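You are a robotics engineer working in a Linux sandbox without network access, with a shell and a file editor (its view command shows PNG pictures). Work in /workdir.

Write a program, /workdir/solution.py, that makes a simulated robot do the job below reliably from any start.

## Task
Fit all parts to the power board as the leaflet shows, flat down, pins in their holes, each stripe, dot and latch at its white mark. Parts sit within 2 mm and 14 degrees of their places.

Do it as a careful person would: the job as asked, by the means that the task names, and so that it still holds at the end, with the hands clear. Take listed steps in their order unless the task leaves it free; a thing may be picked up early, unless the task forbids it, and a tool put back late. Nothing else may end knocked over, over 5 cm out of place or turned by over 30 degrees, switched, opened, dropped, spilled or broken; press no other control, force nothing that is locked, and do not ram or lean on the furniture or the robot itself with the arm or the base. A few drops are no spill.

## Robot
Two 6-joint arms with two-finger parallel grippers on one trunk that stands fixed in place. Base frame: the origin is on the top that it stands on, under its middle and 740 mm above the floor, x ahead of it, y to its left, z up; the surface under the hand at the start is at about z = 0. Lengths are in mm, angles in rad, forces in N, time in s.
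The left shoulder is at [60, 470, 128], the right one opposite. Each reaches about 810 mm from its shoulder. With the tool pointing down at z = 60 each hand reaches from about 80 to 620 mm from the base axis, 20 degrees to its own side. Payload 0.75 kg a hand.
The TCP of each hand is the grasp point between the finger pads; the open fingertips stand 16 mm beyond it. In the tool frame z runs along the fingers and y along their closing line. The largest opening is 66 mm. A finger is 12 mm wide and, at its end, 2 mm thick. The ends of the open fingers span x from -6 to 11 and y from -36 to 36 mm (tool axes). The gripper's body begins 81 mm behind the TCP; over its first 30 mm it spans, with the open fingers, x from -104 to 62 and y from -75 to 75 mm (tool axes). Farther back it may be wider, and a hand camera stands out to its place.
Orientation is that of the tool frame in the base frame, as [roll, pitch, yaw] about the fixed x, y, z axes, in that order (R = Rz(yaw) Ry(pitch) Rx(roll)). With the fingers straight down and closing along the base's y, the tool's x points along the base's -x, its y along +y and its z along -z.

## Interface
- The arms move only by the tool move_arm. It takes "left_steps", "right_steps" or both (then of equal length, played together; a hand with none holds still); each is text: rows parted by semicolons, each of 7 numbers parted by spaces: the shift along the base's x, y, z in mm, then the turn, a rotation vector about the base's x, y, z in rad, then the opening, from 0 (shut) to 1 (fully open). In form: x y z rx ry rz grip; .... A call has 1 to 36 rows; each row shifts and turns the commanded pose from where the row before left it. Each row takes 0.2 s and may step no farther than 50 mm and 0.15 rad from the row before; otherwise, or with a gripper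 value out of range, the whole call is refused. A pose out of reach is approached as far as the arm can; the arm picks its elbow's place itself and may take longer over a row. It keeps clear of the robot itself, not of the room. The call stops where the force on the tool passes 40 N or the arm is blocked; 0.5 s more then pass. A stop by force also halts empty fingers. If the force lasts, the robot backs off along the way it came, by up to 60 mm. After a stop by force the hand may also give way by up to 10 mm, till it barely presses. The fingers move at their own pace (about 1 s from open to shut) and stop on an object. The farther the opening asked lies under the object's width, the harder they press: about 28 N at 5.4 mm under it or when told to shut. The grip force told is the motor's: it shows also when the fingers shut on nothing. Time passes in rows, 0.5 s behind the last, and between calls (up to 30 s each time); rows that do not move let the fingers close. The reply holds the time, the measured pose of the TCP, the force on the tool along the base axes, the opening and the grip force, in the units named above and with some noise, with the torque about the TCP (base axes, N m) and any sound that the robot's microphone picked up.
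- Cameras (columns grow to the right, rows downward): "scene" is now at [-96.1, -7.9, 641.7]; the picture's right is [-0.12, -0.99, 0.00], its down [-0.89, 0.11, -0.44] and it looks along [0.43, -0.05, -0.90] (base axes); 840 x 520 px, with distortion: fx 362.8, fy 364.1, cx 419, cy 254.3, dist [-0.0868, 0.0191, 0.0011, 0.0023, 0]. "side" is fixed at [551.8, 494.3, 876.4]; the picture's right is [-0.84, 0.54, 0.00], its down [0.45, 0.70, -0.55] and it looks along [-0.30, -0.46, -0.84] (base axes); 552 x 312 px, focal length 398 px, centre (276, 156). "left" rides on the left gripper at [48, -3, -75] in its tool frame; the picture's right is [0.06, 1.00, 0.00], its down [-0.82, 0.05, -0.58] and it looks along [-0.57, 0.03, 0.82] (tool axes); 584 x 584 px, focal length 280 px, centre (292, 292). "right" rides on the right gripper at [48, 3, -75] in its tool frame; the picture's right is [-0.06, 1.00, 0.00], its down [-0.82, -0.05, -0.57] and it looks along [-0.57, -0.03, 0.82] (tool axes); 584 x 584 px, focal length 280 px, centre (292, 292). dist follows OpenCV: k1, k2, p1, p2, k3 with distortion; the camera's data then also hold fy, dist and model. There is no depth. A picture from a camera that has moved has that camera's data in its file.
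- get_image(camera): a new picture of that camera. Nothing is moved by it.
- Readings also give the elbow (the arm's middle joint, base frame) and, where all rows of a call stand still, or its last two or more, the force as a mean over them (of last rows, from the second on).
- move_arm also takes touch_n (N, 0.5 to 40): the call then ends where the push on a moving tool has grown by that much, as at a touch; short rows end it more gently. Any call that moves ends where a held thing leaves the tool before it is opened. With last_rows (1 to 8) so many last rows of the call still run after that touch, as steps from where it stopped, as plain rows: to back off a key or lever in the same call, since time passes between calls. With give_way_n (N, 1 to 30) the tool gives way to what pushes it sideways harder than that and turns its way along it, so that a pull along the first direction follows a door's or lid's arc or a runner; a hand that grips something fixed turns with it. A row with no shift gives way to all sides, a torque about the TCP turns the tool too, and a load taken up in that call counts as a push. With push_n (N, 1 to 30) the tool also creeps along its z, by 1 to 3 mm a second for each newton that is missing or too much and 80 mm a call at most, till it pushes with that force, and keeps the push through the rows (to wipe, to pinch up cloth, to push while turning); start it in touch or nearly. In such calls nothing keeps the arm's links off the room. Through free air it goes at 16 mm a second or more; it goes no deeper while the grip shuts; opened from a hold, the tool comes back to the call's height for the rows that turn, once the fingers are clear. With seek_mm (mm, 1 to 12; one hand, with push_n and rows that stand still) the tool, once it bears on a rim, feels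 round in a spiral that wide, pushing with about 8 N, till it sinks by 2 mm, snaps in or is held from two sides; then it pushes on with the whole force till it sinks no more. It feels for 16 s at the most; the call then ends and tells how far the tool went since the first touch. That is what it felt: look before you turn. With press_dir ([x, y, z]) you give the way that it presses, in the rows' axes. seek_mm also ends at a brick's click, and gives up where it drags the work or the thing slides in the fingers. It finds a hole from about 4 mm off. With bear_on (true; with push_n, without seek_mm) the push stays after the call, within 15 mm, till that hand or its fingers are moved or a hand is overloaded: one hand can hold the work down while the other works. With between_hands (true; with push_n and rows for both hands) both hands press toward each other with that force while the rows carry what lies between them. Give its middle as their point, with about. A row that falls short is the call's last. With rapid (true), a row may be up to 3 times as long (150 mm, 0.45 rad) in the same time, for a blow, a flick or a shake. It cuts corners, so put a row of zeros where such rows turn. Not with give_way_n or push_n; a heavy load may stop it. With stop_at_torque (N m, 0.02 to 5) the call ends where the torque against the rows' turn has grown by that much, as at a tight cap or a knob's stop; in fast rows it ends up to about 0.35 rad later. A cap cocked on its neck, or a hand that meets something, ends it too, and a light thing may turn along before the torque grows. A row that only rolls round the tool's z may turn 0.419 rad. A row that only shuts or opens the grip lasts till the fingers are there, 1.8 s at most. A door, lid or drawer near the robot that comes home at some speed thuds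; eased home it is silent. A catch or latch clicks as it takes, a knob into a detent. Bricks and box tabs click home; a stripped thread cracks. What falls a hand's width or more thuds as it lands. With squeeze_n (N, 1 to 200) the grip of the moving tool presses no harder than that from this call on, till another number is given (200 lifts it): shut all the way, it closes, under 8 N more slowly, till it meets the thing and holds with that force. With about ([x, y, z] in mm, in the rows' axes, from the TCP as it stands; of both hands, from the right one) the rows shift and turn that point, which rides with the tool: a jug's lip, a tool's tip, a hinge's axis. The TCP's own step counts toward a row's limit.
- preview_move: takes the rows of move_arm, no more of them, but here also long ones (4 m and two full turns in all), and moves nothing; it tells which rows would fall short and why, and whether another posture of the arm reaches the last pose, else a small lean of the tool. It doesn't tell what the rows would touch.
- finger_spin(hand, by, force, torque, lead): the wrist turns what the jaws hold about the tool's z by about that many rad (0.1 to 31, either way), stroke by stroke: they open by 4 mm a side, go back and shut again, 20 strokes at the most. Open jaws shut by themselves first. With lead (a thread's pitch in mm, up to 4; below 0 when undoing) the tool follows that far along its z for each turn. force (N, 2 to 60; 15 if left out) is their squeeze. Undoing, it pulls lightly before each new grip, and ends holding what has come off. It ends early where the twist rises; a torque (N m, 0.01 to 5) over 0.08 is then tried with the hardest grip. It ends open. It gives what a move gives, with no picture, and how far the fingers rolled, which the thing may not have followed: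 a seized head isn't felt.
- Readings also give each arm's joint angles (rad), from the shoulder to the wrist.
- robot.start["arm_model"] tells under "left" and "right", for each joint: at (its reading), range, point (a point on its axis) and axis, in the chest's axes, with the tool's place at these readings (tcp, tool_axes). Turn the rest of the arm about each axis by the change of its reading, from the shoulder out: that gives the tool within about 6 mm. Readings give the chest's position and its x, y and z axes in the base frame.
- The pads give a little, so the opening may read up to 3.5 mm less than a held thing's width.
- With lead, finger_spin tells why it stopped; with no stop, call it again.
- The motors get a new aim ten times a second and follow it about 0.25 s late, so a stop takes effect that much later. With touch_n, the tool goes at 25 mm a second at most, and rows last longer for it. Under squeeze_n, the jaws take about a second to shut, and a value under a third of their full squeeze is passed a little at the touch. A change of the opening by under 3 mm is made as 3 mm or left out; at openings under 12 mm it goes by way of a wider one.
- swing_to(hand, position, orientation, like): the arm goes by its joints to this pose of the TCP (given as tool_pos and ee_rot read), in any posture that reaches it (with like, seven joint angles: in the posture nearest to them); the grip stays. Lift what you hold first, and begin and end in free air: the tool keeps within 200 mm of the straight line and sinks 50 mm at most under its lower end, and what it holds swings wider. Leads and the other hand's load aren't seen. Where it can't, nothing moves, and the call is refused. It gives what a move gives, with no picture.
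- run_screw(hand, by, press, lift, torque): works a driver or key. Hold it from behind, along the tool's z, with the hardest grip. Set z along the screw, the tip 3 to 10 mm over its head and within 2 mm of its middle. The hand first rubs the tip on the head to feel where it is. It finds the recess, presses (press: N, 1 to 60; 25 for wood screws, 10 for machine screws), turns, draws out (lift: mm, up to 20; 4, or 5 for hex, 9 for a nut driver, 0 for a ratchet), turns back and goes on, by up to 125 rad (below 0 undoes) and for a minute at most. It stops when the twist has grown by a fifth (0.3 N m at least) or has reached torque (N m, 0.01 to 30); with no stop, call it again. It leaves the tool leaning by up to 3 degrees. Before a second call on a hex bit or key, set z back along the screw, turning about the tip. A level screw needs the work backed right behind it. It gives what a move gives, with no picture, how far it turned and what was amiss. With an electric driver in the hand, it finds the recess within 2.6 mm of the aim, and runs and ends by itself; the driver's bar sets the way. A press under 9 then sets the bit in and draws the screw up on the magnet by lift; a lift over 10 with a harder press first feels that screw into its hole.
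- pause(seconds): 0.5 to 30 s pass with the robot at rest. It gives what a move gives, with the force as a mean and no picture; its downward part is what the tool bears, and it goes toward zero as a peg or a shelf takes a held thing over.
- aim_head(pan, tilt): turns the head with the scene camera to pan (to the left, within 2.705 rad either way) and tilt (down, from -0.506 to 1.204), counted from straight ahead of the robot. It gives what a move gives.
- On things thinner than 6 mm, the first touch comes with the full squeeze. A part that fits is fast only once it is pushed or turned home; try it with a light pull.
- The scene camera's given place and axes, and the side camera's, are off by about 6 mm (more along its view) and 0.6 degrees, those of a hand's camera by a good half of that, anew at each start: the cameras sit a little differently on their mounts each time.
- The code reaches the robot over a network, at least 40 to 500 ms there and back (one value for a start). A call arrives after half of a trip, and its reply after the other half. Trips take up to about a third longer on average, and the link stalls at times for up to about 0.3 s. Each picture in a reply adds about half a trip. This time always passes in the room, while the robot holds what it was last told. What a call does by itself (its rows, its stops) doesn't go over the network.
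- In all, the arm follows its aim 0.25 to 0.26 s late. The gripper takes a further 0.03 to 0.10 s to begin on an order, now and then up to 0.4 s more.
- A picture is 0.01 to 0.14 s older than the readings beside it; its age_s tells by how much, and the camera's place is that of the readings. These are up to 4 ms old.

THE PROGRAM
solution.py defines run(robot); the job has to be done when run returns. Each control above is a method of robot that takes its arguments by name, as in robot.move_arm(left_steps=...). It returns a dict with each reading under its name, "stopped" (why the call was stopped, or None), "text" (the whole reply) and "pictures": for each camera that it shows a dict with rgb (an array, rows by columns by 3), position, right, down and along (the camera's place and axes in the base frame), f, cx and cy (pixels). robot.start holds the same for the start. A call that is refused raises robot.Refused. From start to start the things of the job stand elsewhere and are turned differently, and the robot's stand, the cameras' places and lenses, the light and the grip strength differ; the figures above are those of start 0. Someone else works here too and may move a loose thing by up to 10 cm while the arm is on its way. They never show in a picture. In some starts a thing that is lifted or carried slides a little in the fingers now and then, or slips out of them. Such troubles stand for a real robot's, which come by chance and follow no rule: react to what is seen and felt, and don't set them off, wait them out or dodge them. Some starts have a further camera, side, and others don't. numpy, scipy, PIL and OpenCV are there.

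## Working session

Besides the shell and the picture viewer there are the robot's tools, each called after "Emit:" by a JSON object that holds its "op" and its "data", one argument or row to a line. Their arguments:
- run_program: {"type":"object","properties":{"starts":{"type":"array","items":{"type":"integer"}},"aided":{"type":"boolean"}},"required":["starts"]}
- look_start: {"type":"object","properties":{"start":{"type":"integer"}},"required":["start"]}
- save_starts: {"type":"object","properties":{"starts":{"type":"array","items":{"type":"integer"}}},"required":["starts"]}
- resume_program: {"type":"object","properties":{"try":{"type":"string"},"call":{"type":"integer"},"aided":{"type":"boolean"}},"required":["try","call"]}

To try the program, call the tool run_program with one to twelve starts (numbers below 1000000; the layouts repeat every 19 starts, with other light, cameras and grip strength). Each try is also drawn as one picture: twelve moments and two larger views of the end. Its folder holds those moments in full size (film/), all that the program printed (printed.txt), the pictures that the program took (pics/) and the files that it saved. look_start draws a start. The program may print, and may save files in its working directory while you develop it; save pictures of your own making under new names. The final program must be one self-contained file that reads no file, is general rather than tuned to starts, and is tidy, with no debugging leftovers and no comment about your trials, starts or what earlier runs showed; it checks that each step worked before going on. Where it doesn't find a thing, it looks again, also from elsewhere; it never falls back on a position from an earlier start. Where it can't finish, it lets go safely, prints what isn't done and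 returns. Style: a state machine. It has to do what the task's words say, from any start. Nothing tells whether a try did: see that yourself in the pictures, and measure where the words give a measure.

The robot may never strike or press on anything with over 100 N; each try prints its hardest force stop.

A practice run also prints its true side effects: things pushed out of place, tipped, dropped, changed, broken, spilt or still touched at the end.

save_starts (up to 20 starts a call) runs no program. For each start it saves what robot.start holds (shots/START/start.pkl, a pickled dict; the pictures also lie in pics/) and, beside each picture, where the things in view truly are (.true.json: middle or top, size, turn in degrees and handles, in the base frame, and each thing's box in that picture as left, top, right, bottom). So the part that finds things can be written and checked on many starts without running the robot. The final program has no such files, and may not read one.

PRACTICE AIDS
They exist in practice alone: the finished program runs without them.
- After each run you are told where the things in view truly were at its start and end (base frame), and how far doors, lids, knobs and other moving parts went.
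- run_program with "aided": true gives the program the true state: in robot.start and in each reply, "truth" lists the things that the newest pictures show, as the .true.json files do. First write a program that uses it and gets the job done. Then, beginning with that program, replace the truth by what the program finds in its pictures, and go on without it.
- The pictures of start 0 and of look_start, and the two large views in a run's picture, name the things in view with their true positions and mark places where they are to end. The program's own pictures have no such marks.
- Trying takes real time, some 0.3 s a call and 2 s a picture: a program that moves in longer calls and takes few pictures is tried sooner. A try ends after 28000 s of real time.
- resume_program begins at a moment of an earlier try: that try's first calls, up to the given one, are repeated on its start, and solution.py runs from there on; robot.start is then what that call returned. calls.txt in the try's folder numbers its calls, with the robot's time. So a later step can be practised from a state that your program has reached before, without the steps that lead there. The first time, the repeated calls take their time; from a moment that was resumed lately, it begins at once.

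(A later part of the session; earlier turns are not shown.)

```bash
cd /workdir/src; cat 30_parts.py 35_colours.py
```

```text
# ---------------------------------------------------------------- the parts' shapes

PIN_LENGTH = 4.0


@dataclass
class Solid:
    """A convex solid between two rings of corners, with the colours of its sides and ends."""
    low: np.ndarray
    high: np.ndarray
    sides: list
    ends: tuple
    smooth: bool = False

    def faces(self):
        """Corners, outward normal and colour of each side, then of the two ends."""
        middle = (self.low + self.high).mean(0) / 2
        rings = [np.array([self.low[k - 1], self.low[k], self.high[k], self.high[k - 1]])
                 for k in range(len(self.low))] + [self.low, self.high]
        for ring, colour in zip(rings, [*self.sides, *self.ends]):
            normal = unit(np.cross(ring[1] - ring[0], ring[2] - ring[1]))
            yield ring, normal * np.sign(normal @ (ring[0] - middle)), colour


def prism(outline, low, high, colour, axis=2, ends=None, smooth=False):
    rings = [np.insert(np.array(outline, float), axis, level, axis=1) for level in (low, high)]
    sides = [colour] * len(outline) if isinstance(colour, str) else colour
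    return Solid(*rings, sides, ends or (sides[0], sides[0]), smooth)


def box(x0, x1, y0, y1, z0, z1, colour):
    return prism(corners_of(x0, y0, x1, y1), z0, z1, colour)


def drum(centre, radius, low, high, colour, axis=2, ends=None, count=24):
    angles = (np.arange(count) + 0.5) * 2 * np.pi / count
    outline = np.add(centre, radius * (1 + 3 / count ** 2) * np.c_[np.cos(angles), np.sin(angles)])
    return prism(outline, low, high, colour, axis, ends, smooth=True)


class Blocker:
    """Tells where rays meet a set of solids."""

    def __init__(self, solids):
        faces = [list(solid.faces()) for solid in solids]
        self.normals = np.array([n for group in faces for _, n, _ in group], np.float32)
        self.levels = np.array([n @ ring[0] for group in faces for ring, n, _ in group], np.float32)
        self.firsts = np.cumsum([0] + [len(group) for group in faces[:-1]])

    def entries(self, origins, directions):
        """How far along each ray it enters a solid first; infinite where it meets none."""
        room = self.levels - origins.astype(np.float32) @ self.normals.T
        rate = directions.astype(np.float32) @ self.normals.T + np.float32(1e-9)
        reach = room / rate
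        enter = np.maximum.reduceat(np.where(rate < 0, reach, 0), self.firsts, axis=1).clip(0)
        leave = np.minimum.reduceat(np.where(rate > 0, reach, np.inf), self.firsts, axis=1)
        return np.where(enter < leave, enter, np.inf).min(1)

    def inside(self, points, skin=0.0):
        """For each point and solid, whether the point lies in the solid."""
        return np.maximum.reduceat(points @ self.normals.T - self.levels, self.firsts, axis=1) < skin


def spread_directions(count):
    k = np.arange(count) + 0.5
    z, angle = 1 - 2 * k / count, k * 2.399963
    return np.c_[np.sqrt(1 - z * z) * np.cos(angle), np.sqrt(1 - z * z) * np.sin(angle), z]


def even_pick(weights, count):
    total = np.cumsum(weights)
    return np.searchsorted(total, (np.arange(count) * 0.618034 + 0.3) % 1 * total[-1])


class Shape:
    """A kind of part, with its pins down from z = 0, as samples of its faces, edges and pins."""
    DIRECTIONS = spread_directions(150)

    def __init__(self, kind, solids, half, is_round=False, two_way=False, mark=(0, 0, 0, 0)):
        self.kind, self.round, self.two_way, self.mark = kind, is_round, two_way, mark
        self.low, self.high = np.array(half[0], float), np.array(half[1], float)
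        self.middle, self.size = (self.low + self.high) / 2, self.high - self.low
        self.radius = norm(self.size) / 2 + 1
        self.blocker = Blocker(solids)
        self.pins = np.array([(x, y, z) for x, y in PINS[kind] for z in (-1.0, -1.8, -2.6, -3.2)])
        tips = [(x, y, -PIN_LENGTH) for x, y in PINS[kind]]
        self.hull = np.vstack([ring for solid in solids for ring in (solid.low, solid.high)] + [tips])
        self.hull = self.hull[ConvexHull(self.hull).vertices]
        self.bulk = Blocker(solids + [box(x - 0.6, x + 0.6, y - 0.6, y + 0.6, -PIN_LENGTH, 0, 'metal')
                                      for x, y in PINS[kind]])
        self.sample_faces(solids, max(1.0, self.radius / 16))
        self.sample_edges(solids, max(1.0, self.radius / 16))
        self.few = even_pick(self.areas, 200)
        self.sketches = [np.array(column) for column in zip(*map(self.sketch, self.DIRECTIONS))]

    def sample_faces(self, solids, pitch):
        samples = []
        for ring, normal, colour in (face for solid in solids for face in solid.faces()):
            u = unit(ring[1] - ring[0])
            axes = np.array([u, np.cross(normal, u)])
            flat = ((ring - ring[0]) @ axes.T).astype(np.float32)
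            low, span = flat.min(0), np.ptp(flat, axis=0)
            if span.min() < 0.3:
                continue
            counts = np.maximum(1, np.round(span / pitch)).astype(int)
            for cell in np.ndindex(*counts):
                at = low + (np.array(cell) + 0.5) * span / counts
                if len(ring) == 4 or cv2.pointPolygonTest(flat, tuple(at), False) > 0:
                    samples.append((ring[0] + at @ axes, normal, np.prod(span / counts), colour))
        dots, normals, areas, colours = (np.array(column) for column in zip(*samples))
        free = ~self.blocker.inside(dots + 0.05 * normals).any(1)
        self.dots, self.normals, self.areas = dots[free], normals[free], areas[free]
        self.areas *= np.where(colours[free] == 'white', self.stress(self.dots), 1)
        self.colours, self.paint = np.unique(colours[free], return_inverse=True)

    def sample_edges(self, solids, pitch):
        samples = []
        for number, solid in enumerate(solids):
            faces, count = list(solid.faces()), len(solid.low)
            thin = norm(solid.high[0] - solid.low[0]) < 0.3
            for k in range(count):
                lines = [(solid.high[k - 1], solid.high[k], faces[k], faces[-1], False)]
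                if not thin:
                    after = faces[(k + 1) % count]
                    lines += [(solid.low[k - 1], solid.low[k], faces[k], faces[-2], False),
                              (solid.low[k], solid.high[k], faces[k], after,
                               solid.smooth and faces[k][2] == after[2])]
                for a, b, one, other, soft in lines:
                    steps = max(1, round(norm(b - a) / pitch))
                    samples += [(a + (b - a) * (t + 0.5) / steps, (b - a) / steps, one[1], other[1], soft,
                                 one[2] != other[2] or thin, number) for t in range(steps)]
        *columns, owner = (np.array(column) for column in zip(*samples))
        colours = np.array([solid.sides[0] for solid in solids])
        met = self.blocker.inside(columns[0], 0.02) & (owner[:, None] != np.arange(len(solids)))
        seam = (met & (colours[owner, None] == colours)).any(1) & ~columns[5]
        self.edges, self.along, self.one, self.other, self.soft, self.painted = (c[~seam] for c in columns)

    def stress(self, points):
        """A weight that favours the small mark which tells the part's way round."""
        return 1 + 2.0 * (np.linalg.norm(points - self.mark[:3], axis=1) < self.mark[3])

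    def seen(self, points, normals, eye):
        """How squarely each point faces the eye; 0 where it is hidden."""
        toward = eye - points
        toward /= np.linalg.norm(toward, axis=1, keepdims=True)
        facing = (toward * normals).sum(1).clip(0)
        front = facing > 0
        facing[front] *= np.isinf(self.blocker.entries(points[front] + 0.15 * normals[front], toward[front]))
        return facing

    def lines(self, eye):
        """The edge and pin samples that show from the eye: places, directions, weights, which are pins."""
        toward = eye - self.edges
        toward /= np.linalg.norm(toward, axis=1, keepdims=True)
        a, b = (toward * self.one).sum(1) > 0, (toward * self.other).sum(1) > 0
        index = np.flatnonzero((a != b) | (a & ~self.soft))
        lifted = self.edges + 0.12 * (a[:, None] * self.one + b[:, None] * self.other) + 0.2 * toward
        index = index[np.isinf(self.blocker.entries(lifted[index], toward[index]))]
        pins = self.pins[np.isinf(self.blocker.entries(self.pins, eye - self.pins))]
        weight = np.r_[(np.where((a != b) | self.painted, 1, 0.4) * self.stress(self.edges))[index],
                       np.full(len(pins), 3.0)]
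        return (np.vstack([self.edges[index], pins]), np.vstack([self.along[index], np.tile(EZ, (len(pins), 1))]),
                weight, np.arange(len(weight)) >= len(index))

    def sketch(self, direction):
        """A few samples that stand for the part's look from a direction."""
        normals, eye = self.normals[self.few], 1e4 * direction
        free = (self.seen(self.dots[self.few], normals, eye) > 0) | (normals @ direction <= 0)
        points, along, weight, _ = self.lines(eye)
        weight = weight * np.linalg.norm(np.cross(along, direction), axis=1)
        some = even_pick(weight, 80)
        return (free, points[some].T.astype(np.float32), along[some].T.astype(np.float32),
                weight.sum() / len(some))

    def look_alikes(self):
        """Turns about its middle that leave its outline much the same."""
        if self.round:
            turns = [rx(flip) @ rz(spin) for flip in (0, np.pi) for spin in np.arange(12) * np.pi / 6]
        else:
            turns = [R for R in np.round(Rotation.create_group('O').as_matrix())
                     if np.abs(np.abs(R) @ self.size / self.size - 1).max() < 0.45]
        return [pose(R, self.middle - R @ self.middle) for R in turns]


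def connector(kind, length, colour):
    x = length / 2
    solids = [box(0.05 - x, x - 0.05, -4.95, 4.95, 0.5, 13.9, colour), box(-2.9, 2.9, 4.95, 7, 7.3, 13.5, colour),
              box(1.25 - x, x - 1.25, -3.75, 3.75, 13.9, 14, 'dark ' + colour)]
    return Shape(kind, solids, ((-x, -5, 0), (x, 5, 14)), mark=(0, 7, 10.4, 3.6))


def capacitor(kind, radius, height, colour, stripe):
    sleeve = [stripe if abs(k - 12) <= 2 else colour for k in range(24)]
    body = drum((0, 0), radius - 0.2, 0.6, height - 0.6, sleeve, ends=('black', colour))
    rim = body.high[9:15, :2]
    solids = [body, drum((0, 0), 0.72 * radius, height - 0.15, height, 'metal'),
              prism([*rim, 0.74 * rim[-1], 0.74 * rim[0]], height - 0.6, height - 0.5, stripe)]
    return Shape(kind, solids, ((-radius, -radius, 0), (radius, radius, height)), is_round=True)


def transformer(kind, size, colour):
    x, y, z = size[0] / 2, size[1] / 2, size[2]
    half = [(0.65 * x, 4.8), (0.65 * x, z - 1.8), (0.65 * x - 1.4, z - 0.4)]
    dot = (-0.33 * x, -0.445 * y)
    solids = [box(-0.84 * x, 0.84 * x, 0.1 - y, y - 0.1, 0, 3.2, 'black'),
              prism(half + [(-a, b) for a, b in half[::-1]], 2.6 - y, y - 2.6, colour, axis=1),
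              box(0.1 - x, x - 0.1, -0.41 * y, 0.41 * y, 3.2, 0.83 * z, 'ferrite'),
              box(-x, x, -0.29 * y, 0.29 * y, 3.2, 0.83 * z + 0.1, colour),
              drum(dot, 1.95, z - 0.3, z - 0.2, 'white', count=10)]
    solids += [box(-0.84 * x, 0.84 * x, level - 0.85, level + 0.85, 3.2, 0.67 * z, 'black')
               for level in (0.95 - y, y - 0.95)]
    return Shape(kind, solids, ((-x, -y, 0), (x, y, z)), mark=(*dot, z, 2.3))


def make_shapes():
    choke = [box(-10.9, 10.9, -8.4, 8.4, 0, 3.4, 'black'), box(-10.9, 10.9, -1.9, 1.9, 19.4, 21.6, 'ferrite')]
    choke += [box(x - 0.55, x + 0.55, -8.2, 8.2, 3.4, 20, 'black') for x in (-8.5, 0, 8.5)]
    choke += [box(x - 0.9, x + 0.9, -1.9, 1.9, 3.4, 19.4, 'ferrite') for x in (-10, 10)]
    choke += [drum((0, 12), 7.35, x, x + 7.4, 'copper', axis=0, count=12) for x in (-7.95, 0.55)]
    sink = [box(-17, 17, -3.5, -0.2, 0, 32.3, 'aluminium'), box(-7.7, 7.7, -8.3, -3.5, 3.3, 24, 'black'),
            drum((0, 19), 2.8, -8.3, -9.6, 'metal', axis=1, count=10)]
    sink += [box(x - 0.8, x + 0.8, -0.2, 8.6, 0, 32.3, 'aluminium') for x in np.linspace(-16.2, 16.2, 7)]
    relay = [box(-9.3, 9.3, -7.8, 7.8, 0.2, 15.8, 'blue'), box(-9.1, -5.8, -6.3, 6.3, 15.8, 15.9, 'white')]
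    shapes = [
        connector('mains connector', 16, 'cream'),
        connector('output connector', 26, 'green'),
        connector('backlight connector', 20, 'red'),
        Shape('drum choke', [drum((0, 0), 6.1, 0.3, 16, 'black')], ((-6.5, -6.5, 0), (6.5, 6.5, 16)),
              is_round=True, two_way=True),
        Shape('relay', relay, ((-9.5, -8, 0), (9.5, 8, 16))),
        Shape('line choke', choke, ((-11, -8.5, 0), (11, 8.5, 22)), two_way=True),
        Shape('film capacitor', [box(-12.9, 12.9, -5.4, 5.4, 0.2, 19.9, 'yellow')],
              ((-13, -5.5, 0), (13, 5.5, 20)), two_way=True),
        transformer('large transformer', (32, 30, 26), 'amber'),
        transformer('small transformer', (20, 20, 18), 'teal'),
        capacitor('small capacitor', 6.5, 22, 'leaf', 'gold'),
        capacitor('bulk capacitor', 12.5, 35.5, 'brown', 'grey'),
        Shape('heat sink', sink, ((-17, -3.5, 0), (17, 8.5, 32.3))),
    ]
    return {shape.kind: shape for shape in shapes}


# ---------------------------------------------------------------- colours

BOARD_BROWN = np.array([165.0, 122.0, 68.0])
# A surface's usual RGB in a picture balanced on the board's brown.
PALETTE = {
    'cream': (192, 173, 144), 'dark cream': (70, 62, 50), 'green': (42, 100, 47), 'dark green': (8, 30, 7),
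    'red': (150, 42, 29), 'dark red': (50, 6, 2), 'black': (30, 26, 23), 'ferrite': (42, 37, 33),
    'blue': (31, 63, 118), 'white': (206, 190, 170), 'yellow': (182, 139, 15), 'amber': (165, 119, 17),
    'copper': (80, 26, 4), 'teal': (41, 99, 88), 'leaf': (30, 64, 34), 'gold': (135, 108, 46),
    'brown': (60, 35, 24), 'grey': (150, 135, 120), 'metal': (150, 138, 126), 'aluminium': (140, 128, 119),
    'table': (71, 94, 72), 'mat': (74, 93, 117), 'foam': (170, 113, 108), 'paper': (190, 174, 150),
    'board': (165, 122, 68), 'cloth': (180, 92, 40),
}
MIRRORS = ('metal', 'aluminium')
TONE_BINS, TONE_STEP, TONE_LOW = (20, 56, 56), np.array([0.16, 0.06, 0.06]), np.array([2.7, -1.5, -2.0])


def tones(rgb):
    """Logarithms of the brightness, of red over green and of blue over green."""
    logs = np.log(np.asarray(rgb, np.float32) + 12)
    return np.stack([logs.mean(-1), logs[..., 0] - logs[..., 1], logs[..., 2] - logs[..., 1]], -1)


def tone_bins(rgb):
    cells = np.clip(((tones(rgb) - TONE_LOW) / TONE_STEP).astype(int), 0, np.array(TONE_BINS) - 1)
    return np.ravel_multi_index(np.moveaxis(cells, -1, 0), TONE_BINS)


def tone_shares(rgb, blur=(0.7, 0.6, 0.6)):
    counts = np.bincount(tone_bins(rgb).ravel(), minlength=np.prod(TONE_BINS)).astype(np.float32)
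    return gaussian_filter(counts.reshape(TONE_BINS), blur).ravel() / max(1, counts.sum())


@functools.cache
def likelihood(colour):
    """How often a surface shows each tone, under shade, gloss, noise and an unsure balance."""
    rng, count = np.random.default_rng(0), 60000
    dark, tint = (0.55, 0.065) if colour in MIRRORS else (0.33, 0.04)
    light = np.exp(rng.normal(0, 0.2, (count, 1)) + dark * (0.7 - rng.exponential(1, (count, 1))))
    shade = light * np.exp(rng.normal(0, tint, (count, 3))) * PALETTE[colour]
    gloss = light * rng.lognormal(2.9, 0.95, (count, 1)) * [1.08, 1, 0.9]
    shown = (shade ** 2.2 + gloss ** 2.2) ** (1 / 2.2) + rng.normal(0, 2, (count, 3))
    return tone_shares(np.clip(shown, 0, 255 * np.exp(rng.normal(0, 0.1, (count, 1)))))


@functools.cache
def backdrop():
    return sum(likelihood(colour) for colour in ('table', 'mat', 'foam', 'paper')) / 4
```

```bash
cd /workdir/src; cat 40_vision.py 45_room.py
```

```text
# ---------------------------------------------------------------- finding a part's pose

FINGER_X, FINGER_TIP = 2.5, 16.0
EDGE_WORTH = 5.0  # of a millimetre of edge, against a square millimetre of colour


def finger(sign, opening, length=72.0):
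    """The wedge of a finger in the tool frame."""
    rings = []
    for back in (0.0, length):
        half, inner, outer = 5.5 + 0.33 * back, opening / 2 + 0.07 * back, opening / 2 + 2 + 0.28 * back
        rings.append(np.array([(x, sign * y, FINGER_TIP - back) for x, y in
                               corners_of(FINGER_X - half, inner, FINGER_X + half, outer)]))
    return Solid(*rings, ['black'] * 4, ('black', 'black'))


def finger_mask(view, margin):
    """The pixels that the view's own hand may cover."""
    mask = np.zeros(view.rgb.shape[:2], np.uint8)
    if view.tool is not None:
        for sign in (-1, 1):
            wedge = finger(sign, view.opening)
            root = wedge.high * [0.9, 1, 1] + [0, 0, -10]
            for corners in ((wedge.low, wedge.high), (wedge.high, root)):
                pixels = view.project(carry(view.tool, np.vstack(corners))).clip(-3000, 3000)
                cv2.fillConvexPoly(mask, cv2.convexHull(pixels.round().astype(np.int32)), 1)
        mask[int(0.93 * len(mask)):] = 1
    return cv2.dilate(mask, np.ones((2 * margin + 1,) * 2, np.uint8)) > 0


def head_on(facing):
    """A face's weight; at a flat angle it mirrors its surroundings and tells little."""
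    return facing * (2 * facing).clip(0, 1)


class Patch:
    """The piece of a view round a part, and the odds of each of the part's colours in it."""

    def __init__(self, view, shape, centre, slack, floor=-10.0, held=False):
        self.view, self.shape, self.eye, self.floor = view, shape, view.pose[:3, 3], floor
        self.scale = view.f / ((centre - self.eye) @ view.pose[:3, 2])
        middle, inner = view.project(centre), (shape.radius + slack) * self.scale
        half = int(inner + 12 * self.scale)
        self.corner = np.round(middle).astype(int) - half
        pixels = (self.corner + np.mgrid[:2 * half + 1, :2 * half + 1][::-1].transpose(1, 2, 0)).astype(np.float32)
        rgb = cv2.remap(view.rgb, pixels, None, cv2.INTER_NEAREST, borderMode=cv2.BORDER_REPLICATE) * view.gain
        covered = cv2.remap(finger_mask(view, 3).astype(np.uint8), pixels, None, cv2.INTER_NEAREST) > 0
        self.valid = (view.holds(pixels) & (~covered | held)).astype(np.float32)
        self.fingers = Blocker([finger(s, view.opening + 0.5) for s in (-1, 1)]) if held else None
        self.image = cv2.GaussianBlur(np.sqrt(rgb + 10).astype(np.float32), (0, 0), 0.6)
        rgb = cv2.GaussianBlur(rgb.astype(np.float32), (0, 0), 0.5)
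        around = rgb[(np.linalg.norm(pixels - middle, axis=2) > inner) & (self.valid > 0)]
        other = (0.5 * tone_shares(around) + 0.3 * tone_shares(around[:, None] * [[0.8], [0.62], [0.45]])
                 + 0.2 * backdrop() + 4e-6)
        bins = tone_bins(rgb)
        self.odds = np.array([np.log((likelihood(colour)[bins] + 2e-6) / other[bins]).clip(-3, 3)
                              for colour in shape.colours], np.float32)
        self.any = self.odds.max(0) * self.valid
        self.odds = (0.7 * self.odds + 0.3 * self.any) * self.valid

    def pixels(self, points):
        return self.view.project(points) - self.corner

    def read(self, image, pixels):
        return cv2.remap(image, np.atleast_3d(pixels).astype(np.float32), None, cv2.INTER_LINEAR)

    def clear(self, points):
        """Which points are in the picture and not behind the fingers that hold the part."""
        clear = self.read(self.valid, self.pixels(points)[None])[0] > 0.99
        if self.fingers:
            local, eye = carry(inv(self.view.tool), points), carry(inv(self.view.tool), self.eye)
            clear &= np.isinf(self.fingers.entries(local + 0.01 * (eye - local), eye - local))
        return clear

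    def strokes(self):
        """How near each pixel is to an edge, for eight directions of the edge."""
        dx, dy = (cv2.Sobel(self.image, -1, k, 1 - k, ksize=1) for k in (1, 0))
        angles = np.arange(8) * np.pi / 8
        maps = np.array([np.linalg.norm(math.cos(a) * dy - math.sin(a) * dx, axis=2) for a in angles])
        maps = (maps - 0.7 * np.roll(maps, 4, 0)).clip(0, 1)
        kernel = np.ones((3, 3), np.uint8)
        return np.array([cv2.GaussianBlur(cv2.dilate(m, kernel), (0, 0), 0.5 * self.scale) - 0.3
                         for m in maps]) * self.valid

    def rough_scores(self, turns, middles):
        """How well the part's colours and edges fit, for many poses at once."""
        shape, camera = self.shape, self.view.pose
        toward = np.einsum('nji,nj->ni', turns, self.eye - middles)
        toward /= np.linalg.norm(toward, axis=1, keepdims=True)
        free, edges, along, share = (s[np.argmax(toward @ shape.DIRECTIONS.T, axis=1)] for s in shape.sketches)
        R = (camera[:3, :3].T @ turns).astype(np.float32)
        origin = ((middles - turns @ shape.middle - self.eye) @ camera[:3, :3])[:, :, None].astype(np.float32)

        def cells(local):
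            return (np.clip(local[:, k] / local[:, 2] * self.view.f + float(self.view.centre[k] - self.corner[k] + 0.5),
                            0, len(self.valid) - 1).astype(np.int32) for k in (0, 1))

        x, y = cells(R @ shape.dots[shape.few].T.astype(np.float32) + origin)
        shown = free * head_on(toward @ shape.normals[shape.few].T) * (shape.areas.sum() / len(shape.few))
        colours = (self.odds[shape.paint[shape.few], y, x] * shown).sum(1)
        local, along = R @ edges + origin, R @ along
        x, y = cells(local)
        along = along[:, :2] * local[:, 2:] - local[:, :2] * along[:, 2:]
        way = (np.arctan2(along[:, 1], along[:, 0]) * (8 / np.pi) + 16.5).astype(np.int32) % 8
        return colours + EDGE_WORTH * share * self.strokes[way, y, x].sum(1)

    def features(self, T, reach):
        """The edges and pins that show at the pose T, and how strong such a line is across each."""
        points, along, weight, is_pin = self.shape.lines(carry(inv(T), self.eye))
        points = carry(T, points)
        pixels = self.pixels(points)
        along = self.pixels(points + along @ T[:3, :3].T) - pixels
        length = np.linalg.norm(along, axis=1) + 1e-6
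        across = along[:, ::-1] * [1, -1] / length[:, None]
        weight = weight * np.maximum(length / self.scale, 0.5 * is_pin) * self.clear(points)
        weight[is_pin & (points[:, 2] < self.floor + 0.5)] = 0
        beside = max(2, round(2.4 * self.scale))
        steps = 0.5 * np.arange(-reach - beside, reach + beside + 1)
        profile = self.read(self.image, pixels[:, None] + steps[:, None] * across[:, None])
        count = 2 * reach + 1

        def shifted(by):
            return profile[:, beside + by:beside + by + count]

        edge = np.linalg.norm(shifted(2) - shifted(-2), axis=2)
        ridge = np.sqrt(((shifted(0) - shifted(beside)) * (shifted(0) - shifted(-beside))).sum(2).clip(0))
        return points, across, weight, is_pin, np.where(is_pin[:, None], ridge, edge)

    def score(self, T):
        """How well colours, edges and pins fit at the pose T, and the area (mm2) that shows."""
        shape = self.shape
        dots = carry(T, shape.dots)
        shown = head_on(shape.seen(shape.dots, shape.normals, carry(inv(T), self.eye)))
        shown *= shape.areas * self.clear(dots)
        pixels = self.pixels(dots)[None]
        odds = np.array([self.read(odds, pixels)[0] for odds in self.odds])[shape.paint, np.arange(len(dots))]
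        _, _, weight, is_pin, strength = self.features(T, 1)
        lines = np.minimum(strength.max(1) / np.where(is_pin, 1.2, 1.0), 1) - 0.4
        return shown @ odds + EDGE_WORTH * weight @ (lines * np.where(is_pin, 1.5, 1)), shown.sum()


def snap(patches, T, doubt=(5, 5, 5, 0.5, 0.5, 0.5), reaches=(2.0, 1.2, 0.8, 0.6)):
    """Pulls the pose T onto the edges and pins in the patches; doubt is in the part's own axes."""
    shape, x = patches[0].shape, np.zeros(6)
    start, back = T @ pose(p=shape.middle), pose(p=-shape.middle)
    for reach in reaches:
        A, b, w = [], [], []
        for patch in patches:
            steps = max(3, round(2 * reach * patch.scale))
            points, across, weight, _, strength = patch.features(T, steps)
            offsets = np.arange(-steps, steps + 1)
            peaks = (strength[:, 1:-1] >= strength[:, :-2]) & (strength[:, 1:-1] > strength[:, 2:])
            merit = peaks * np.sqrt(strength[:, 1:-1]) * np.exp(-0.7 * (offsets[1:-1] / steps) ** 2)
            best, rows = merit.argmax(1) + 1, np.arange(len(points))
            before, top, after = (strength[rows, best + k] for k in (-1, 0, 1))
            found = offsets[best] + 0.5 * (before - after) / np.minimum(before - 2 * top + after, -1e-6)
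            here, pixels = start @ small(x), patch.pixels(points)
            shifts = [np.broadcast_to(axis, points.shape) for axis in here[:3, :3].T]
            shifts += [np.cross(axis, points - here[:3, 3]) for axis in here[:3, :3].T]
            A.append(np.array([((patch.pixels(points + 1e-3 * s) - pixels) * across).sum(1) for s in shifts]).T
                     * 1e3 / patch.scale)
            b.append(0.5 * found.clip(-steps, steps) / patch.scale)
            w.append(weight * peaks.any(1) * np.minimum(top, 1.5) ** 2)
        A, b, w = np.vstack(A), np.concatenate(b), np.concatenate(w)
        stiff, step = 1 / np.square(doubt), np.zeros(6)
        for width in (1.0, 0.6, 0.35, 0.25):
            trust = w / (1 + ((A @ step - b) / (width * reach)) ** 2) ** 2
            step = np.linalg.solve(A.T * trust @ A + np.diag(stiff), A.T * trust @ b - stiff * x)
        x += step
        T = start @ small(x) @ back
    return T


@dataclass
class Fit:
    pose: np.ndarray
    score: float
    quality: float  # the score for each mm2 that shows
    lead: float = 0.0  # over the best pose that is turned otherwise


def judge(patches, T):
    score, area = np.sum([patch.score(T) for patch in patches], axis=0)
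    return Fit(T, score, score / max(area, 30))


def climb(patches, turns, middles, rounds, rng, tries=16):
    """Lets each of these poses wander to where the colours fit better."""
    rows = np.arange(len(turns))
    for shift, angle in rounds:
        spins = rng.normal(0, angle, (len(rows), tries, 3))
        shifts = rng.normal(0, shift, (len(rows), tries, 3))
        spins[:, :tries // 4 + 1], shifts[:, -tries // 4:], shifts[:, 0] = 0, 0, 0
        new_turns = Rotation.from_rotvec(spins.reshape(-1, 3)).as_matrix() @ np.repeat(turns, tries, 0)
        new_middles = (middles[:, None] + shifts).reshape(-1, 3)
        scores = sum(p.rough_scores(new_turns, new_middles) for p in patches)
        best = rows * tries + scores.reshape(-1, tries).argmax(1)
        turns, middles, scores = new_turns[best], new_middles[best], scores[best]
    order = np.argsort(-scores)
    return turns[order], middles[order]


def turned_by(shape, A, B, spin=True):
    """The angle between two poses of a part, leaving out what makes no difference to it."""
    if shape.round and not spin:
        return math.acos(np.clip(A[:3, 2] @ B[:3, 2], -1, 1))
    return min(norm(turn_vector(A[:3, :3].T @ B[:3, :3] @ rz(a))) for a in (0, np.pi)[:1 + shape.two_way])


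def middle_in(patches, centre, slack):
    """The point near centre round which the part's colours gather in all patches."""
    steps = np.arange(-slack, slack + 0.1, 1.5)
    points = centre + np.transpose(grid(steps, steps, np.arange(-6, 6.1, 1.5)))
    votes = sum(p.read(cv2.GaussianBlur(p.any.clip(-1), (0, 0), 0.35 * p.shape.radius * p.scale),
                       p.pixels(points).reshape(len(steps), -1, 2)) for p in patches)
    return points[votes.argmax()]


def distinct(shape, turns, middles, keep):
    """The first of these poses that differ, as many as keep."""
    poses = []
    for R, middle in zip(turns, middles):
        T = pose(R, middle - R @ shape.middle)
        if len(poses) < keep and all(turned_by(shape, T, other) > 0.35 or
                                     norm(middle - carry(other, shape.middle)) > 3.5 for other in poses):
            poses.append(T)
    return np.array(poses)


@functools.cache
def trial_turns(count):
    """Turns at random, and many with a face about level, as things come to rest."""
    rng = np.random.default_rng(0)
    level = Rotation.from_euler('z', rng.uniform(0, 7, (count, 1))) * Rotation.create_group('O')[np.arange(count) % 24]
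    return np.r_[level.as_matrix(), Rotation.random(count, rng).as_matrix()]


def locate(views, shape, centre, slack, floor=-10.0, seed=0):
    """The pose of a part that lies within slack of centre, turned in any way."""
    rng = np.random.default_rng(seed)
    centre = middle_in([Patch(view, shape, centre, slack) for view in views], centre, slack)
    patches = [Patch(view, shape, centre, 4, floor) for view in views]
    size = max(1.0, shape.radius / 15)

    def split(poses):
        return poses[:, :3, :3], poses[:, :3, :3] @ shape.middle + poses[:, :3, 3]

    turns = trial_turns(int(800 * size ** 3))
    middles = centre + rng.normal(0, 4 * size - 3.3, (len(turns), 3))
    order = np.argsort(-sum(p.rough_scores(turns, middles) for p in patches))[:int(70 * size ** 2)]
    found = climb(patches, turns[order], middles[order], [(1.5 * size, 0.15), (1.5, 0.12), (1, 0.1)], rng)
    starts, fits = distinct(shape, *found, 14), []
    for _ in range(4):
        found = climb(patches, *split(starts), [(1.2 * size, 0.12), (size, 0.08), (0.7, 0.06), (0.4, 0.04)], rng)
        news = [judge(patches, snap(patches, T)) for T in distinct(shape, *found, 4)]
        better = not fits or max(fit.score for fit in news) > 1.01 * fits[0].score
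        fits = sorted(fits + news, key=lambda fit: -fit.score)
        if not better:
            break
        starts = np.array([fits[0].pose @ alike for alike in shape.look_alikes] * 2)
    fits += [judge(patches, fits[0].pose @ alike) for alike in shape.look_alikes]
    best = judge(patches, snap(patches, max(fits, key=lambda fit: fit.score).pose))
    rivals = [fit.score for fit in fits if turned_by(shape, fit.pose, best.pose, spin=False) > 0.6]
    best.lead = (best.score - max(rivals, default=0)) / len(views)
    return best


# ---------------------------------------------------------------- what is in the way

MAT_Z, FOAM_Z = 8.0, 14.0
MAT_HALF, FOAM_HALF, FOAM_X, FOAM_Y = (150.0, 320.0), (119.0, 81.0), -5.0, 235.0
LEAFLET = pose(ry(math.radians(30)), (168.5, 0, 0))  # on the station, with its x into the sheet
AMPLE = 15.0  # a clearance that is as good as any


@dataclass
class Block:
    """A box or, if round, a drum about its z axis."""
    pose: np.ndarray
    half: np.ndarray
    round: bool = False

    def __post_init__(self):
        self.half = np.array(self.half, float)
        self.span = abs(self.pose[:3, :3]) @ self.half

    def distance(self, points):
        """How far the points are outside; negative inside."""
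        local = abs((points - self.pose[:3, 3]) @ self.pose[:3, :3])
        if self.round:
            local[..., 0], local[..., 1] = np.hypot(local[..., 0], local[..., 1]), 0
        local -= self.half
        return lengths(local.clip(0)) + local.max(-1).clip(None, 0)


def slab(frame, half, top, at=(0, 0), is_round=False):
    """A block that reaches from far under the table up to top."""
    return Block(pose(rz(yaw_of(frame)), (*carry(frame, (*at, 0))[:2], top - 1000)), (*half, 1000), is_round)


def clearance(blocks, points, radii=0.0):
    """The least gap between the blocks and each set of balls, up to AMPLE."""
    flat = points.reshape(-1, 3)
    radii = np.broadcast_to(radii, points.shape[:-1]).ravel()
    low, high = (np.ascontiguousarray(flat.T + sign * (radii + AMPLE)) for sign in (-1, 1))
    gaps = np.full(len(flat), AMPLE)
    for block in blocks:
        near = np.flatnonzero(low[2] < block.pose[2, 3] + block.span[2])
        for axis in (0, 1):
            middle, span = block.pose[axis, 3], block.span[axis]
            near = near[(low[axis, near] < middle + span) & (high[axis, near] > middle - span)]
        if len(near):
            gaps[near] = np.minimum(gaps[near], block.distance(flat[near]) - radii[near])
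    return gaps.reshape(points.shape[:-1]).min(-1)


@functools.cache
def hand_balls():
    """Balls that cover the shut hand and its margin: places, radii and how each moves as it opens."""
    balls = []
    for sign, back in itertools.product((-1, 1), (0, 3, 7, 11, 16, 22, 29, 37, 46, 56, 66, 76, 87)):
        half = min(5.5 + 0.33 * back, 25)
        balls += [(FINGER_X + x, sign * y, FINGER_TIP - back, 0.05 * back, sign / 2)
                  for x in np.linspace(-half, half, 3 if back < 10 else 4) for y in (0.07 * back, 2 + 0.28 * back)]
    rail = [*zip(*grid((-25, -8, 10, 27), np.linspace(-76, 76, 11), [-71])),
            *zip(*grid((-25, 27), np.linspace(-76, 76, 7), [-105]))]
    camera = zip(*grid((38, 60), (-10, 10), (-70, -95)))
    housing = [(x, y, z) for x, z in ((-45, -100), (-62, -97), (-75, -91), (-87, -86), (-97, -102), (-106, -117),
                                      (-85, -130)) for y in (-23, -8, 8, 23)]
    balls += [(*point, 4, 0) for point in (*rail, *camera, *housing)]
    balls += [(0, 0, z, 42, 0) for z in (-130, -165, -200, -235)]
    balls = np.array(balls, float)
    return balls[:, :3], balls[:, 3], balls[:, 4:] * EY


@dataclass(eq=False)
class Part:
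    shape: Shape
    pose: np.ndarray
    sure: bool = False  # whether its turn is known, and not only where it lies
    place: Place = None  # once it is fitted

    @property
    def middle(self):
        return carry(self.pose, self.shape.middle)

    @property
    def block(self):
        if not self.sure:
            return Block(pose(p=self.middle), (self.shape.radius, self.shape.radius, self.shape.radius), True)
        low, high = self.shape.hull.min(0), self.shape.hull.max(0)
        return Block(self.pose @ pose(p=(low + high) / 2), (high - low) / 2, self.shape.round)


class Room:
    """The work station, the board and the parts, as far as they are known."""

    def __init__(self, station, board):
        self.station, self.board, self.parts = station, board, []

    def floors(self):
        """The table, the mat, the two foams and the board in its holder."""
        return [slab(pose(), (2000, 2000), 0), slab(self.station, MAT_HALF, MAT_Z),
                *(slab(self.station, FOAM_HALF, FOAM_Z, (FOAM_X, y)) for y in (-FOAM_Y, FOAM_Y)),
                slab(self.board, BOARD_HALF + 14, BOARD_Z)]

    def floor_at(self, points):
        below = np.asarray(points) * [1, 1, 0] - 20 * EZ
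        return np.max([(floor.pose[2, 3] + floor.half[2]) * (floor.distance(below) < 0)
                       for floor in self.floors()], axis=0)

    def fixtures(self):
        """The leaflets, the wall, the rag, the board's clamps, the camera's pole and the arms' feet."""
        return [Block(self.station @ LEAFLET @ pose(p=(200, 0, 0)), (200, 2000, 2000)),
                slab(self.station, (2000, 200), 900, (0, -765)),
                slab(self.station, (150, 120), 45, (0, 510)),
                *(slab(self.board, (7, 7), BOARD_Z + 5, at) for at in corners_of(*-BOARD_HALF, *BOARD_HALF)),
                Block(pose(), (42, 42, 2000), True), slab(pose(), (52, 52), 25, is_round=True),
                *(slab(pose(p=shoulder(side)), (110, 110), 170, is_round=True) for side in SIDES.values())]

    def blocks(self, *without):
        return self.floors() + self.fixtures() + [part.block for part in self.parts if part not in without]
```

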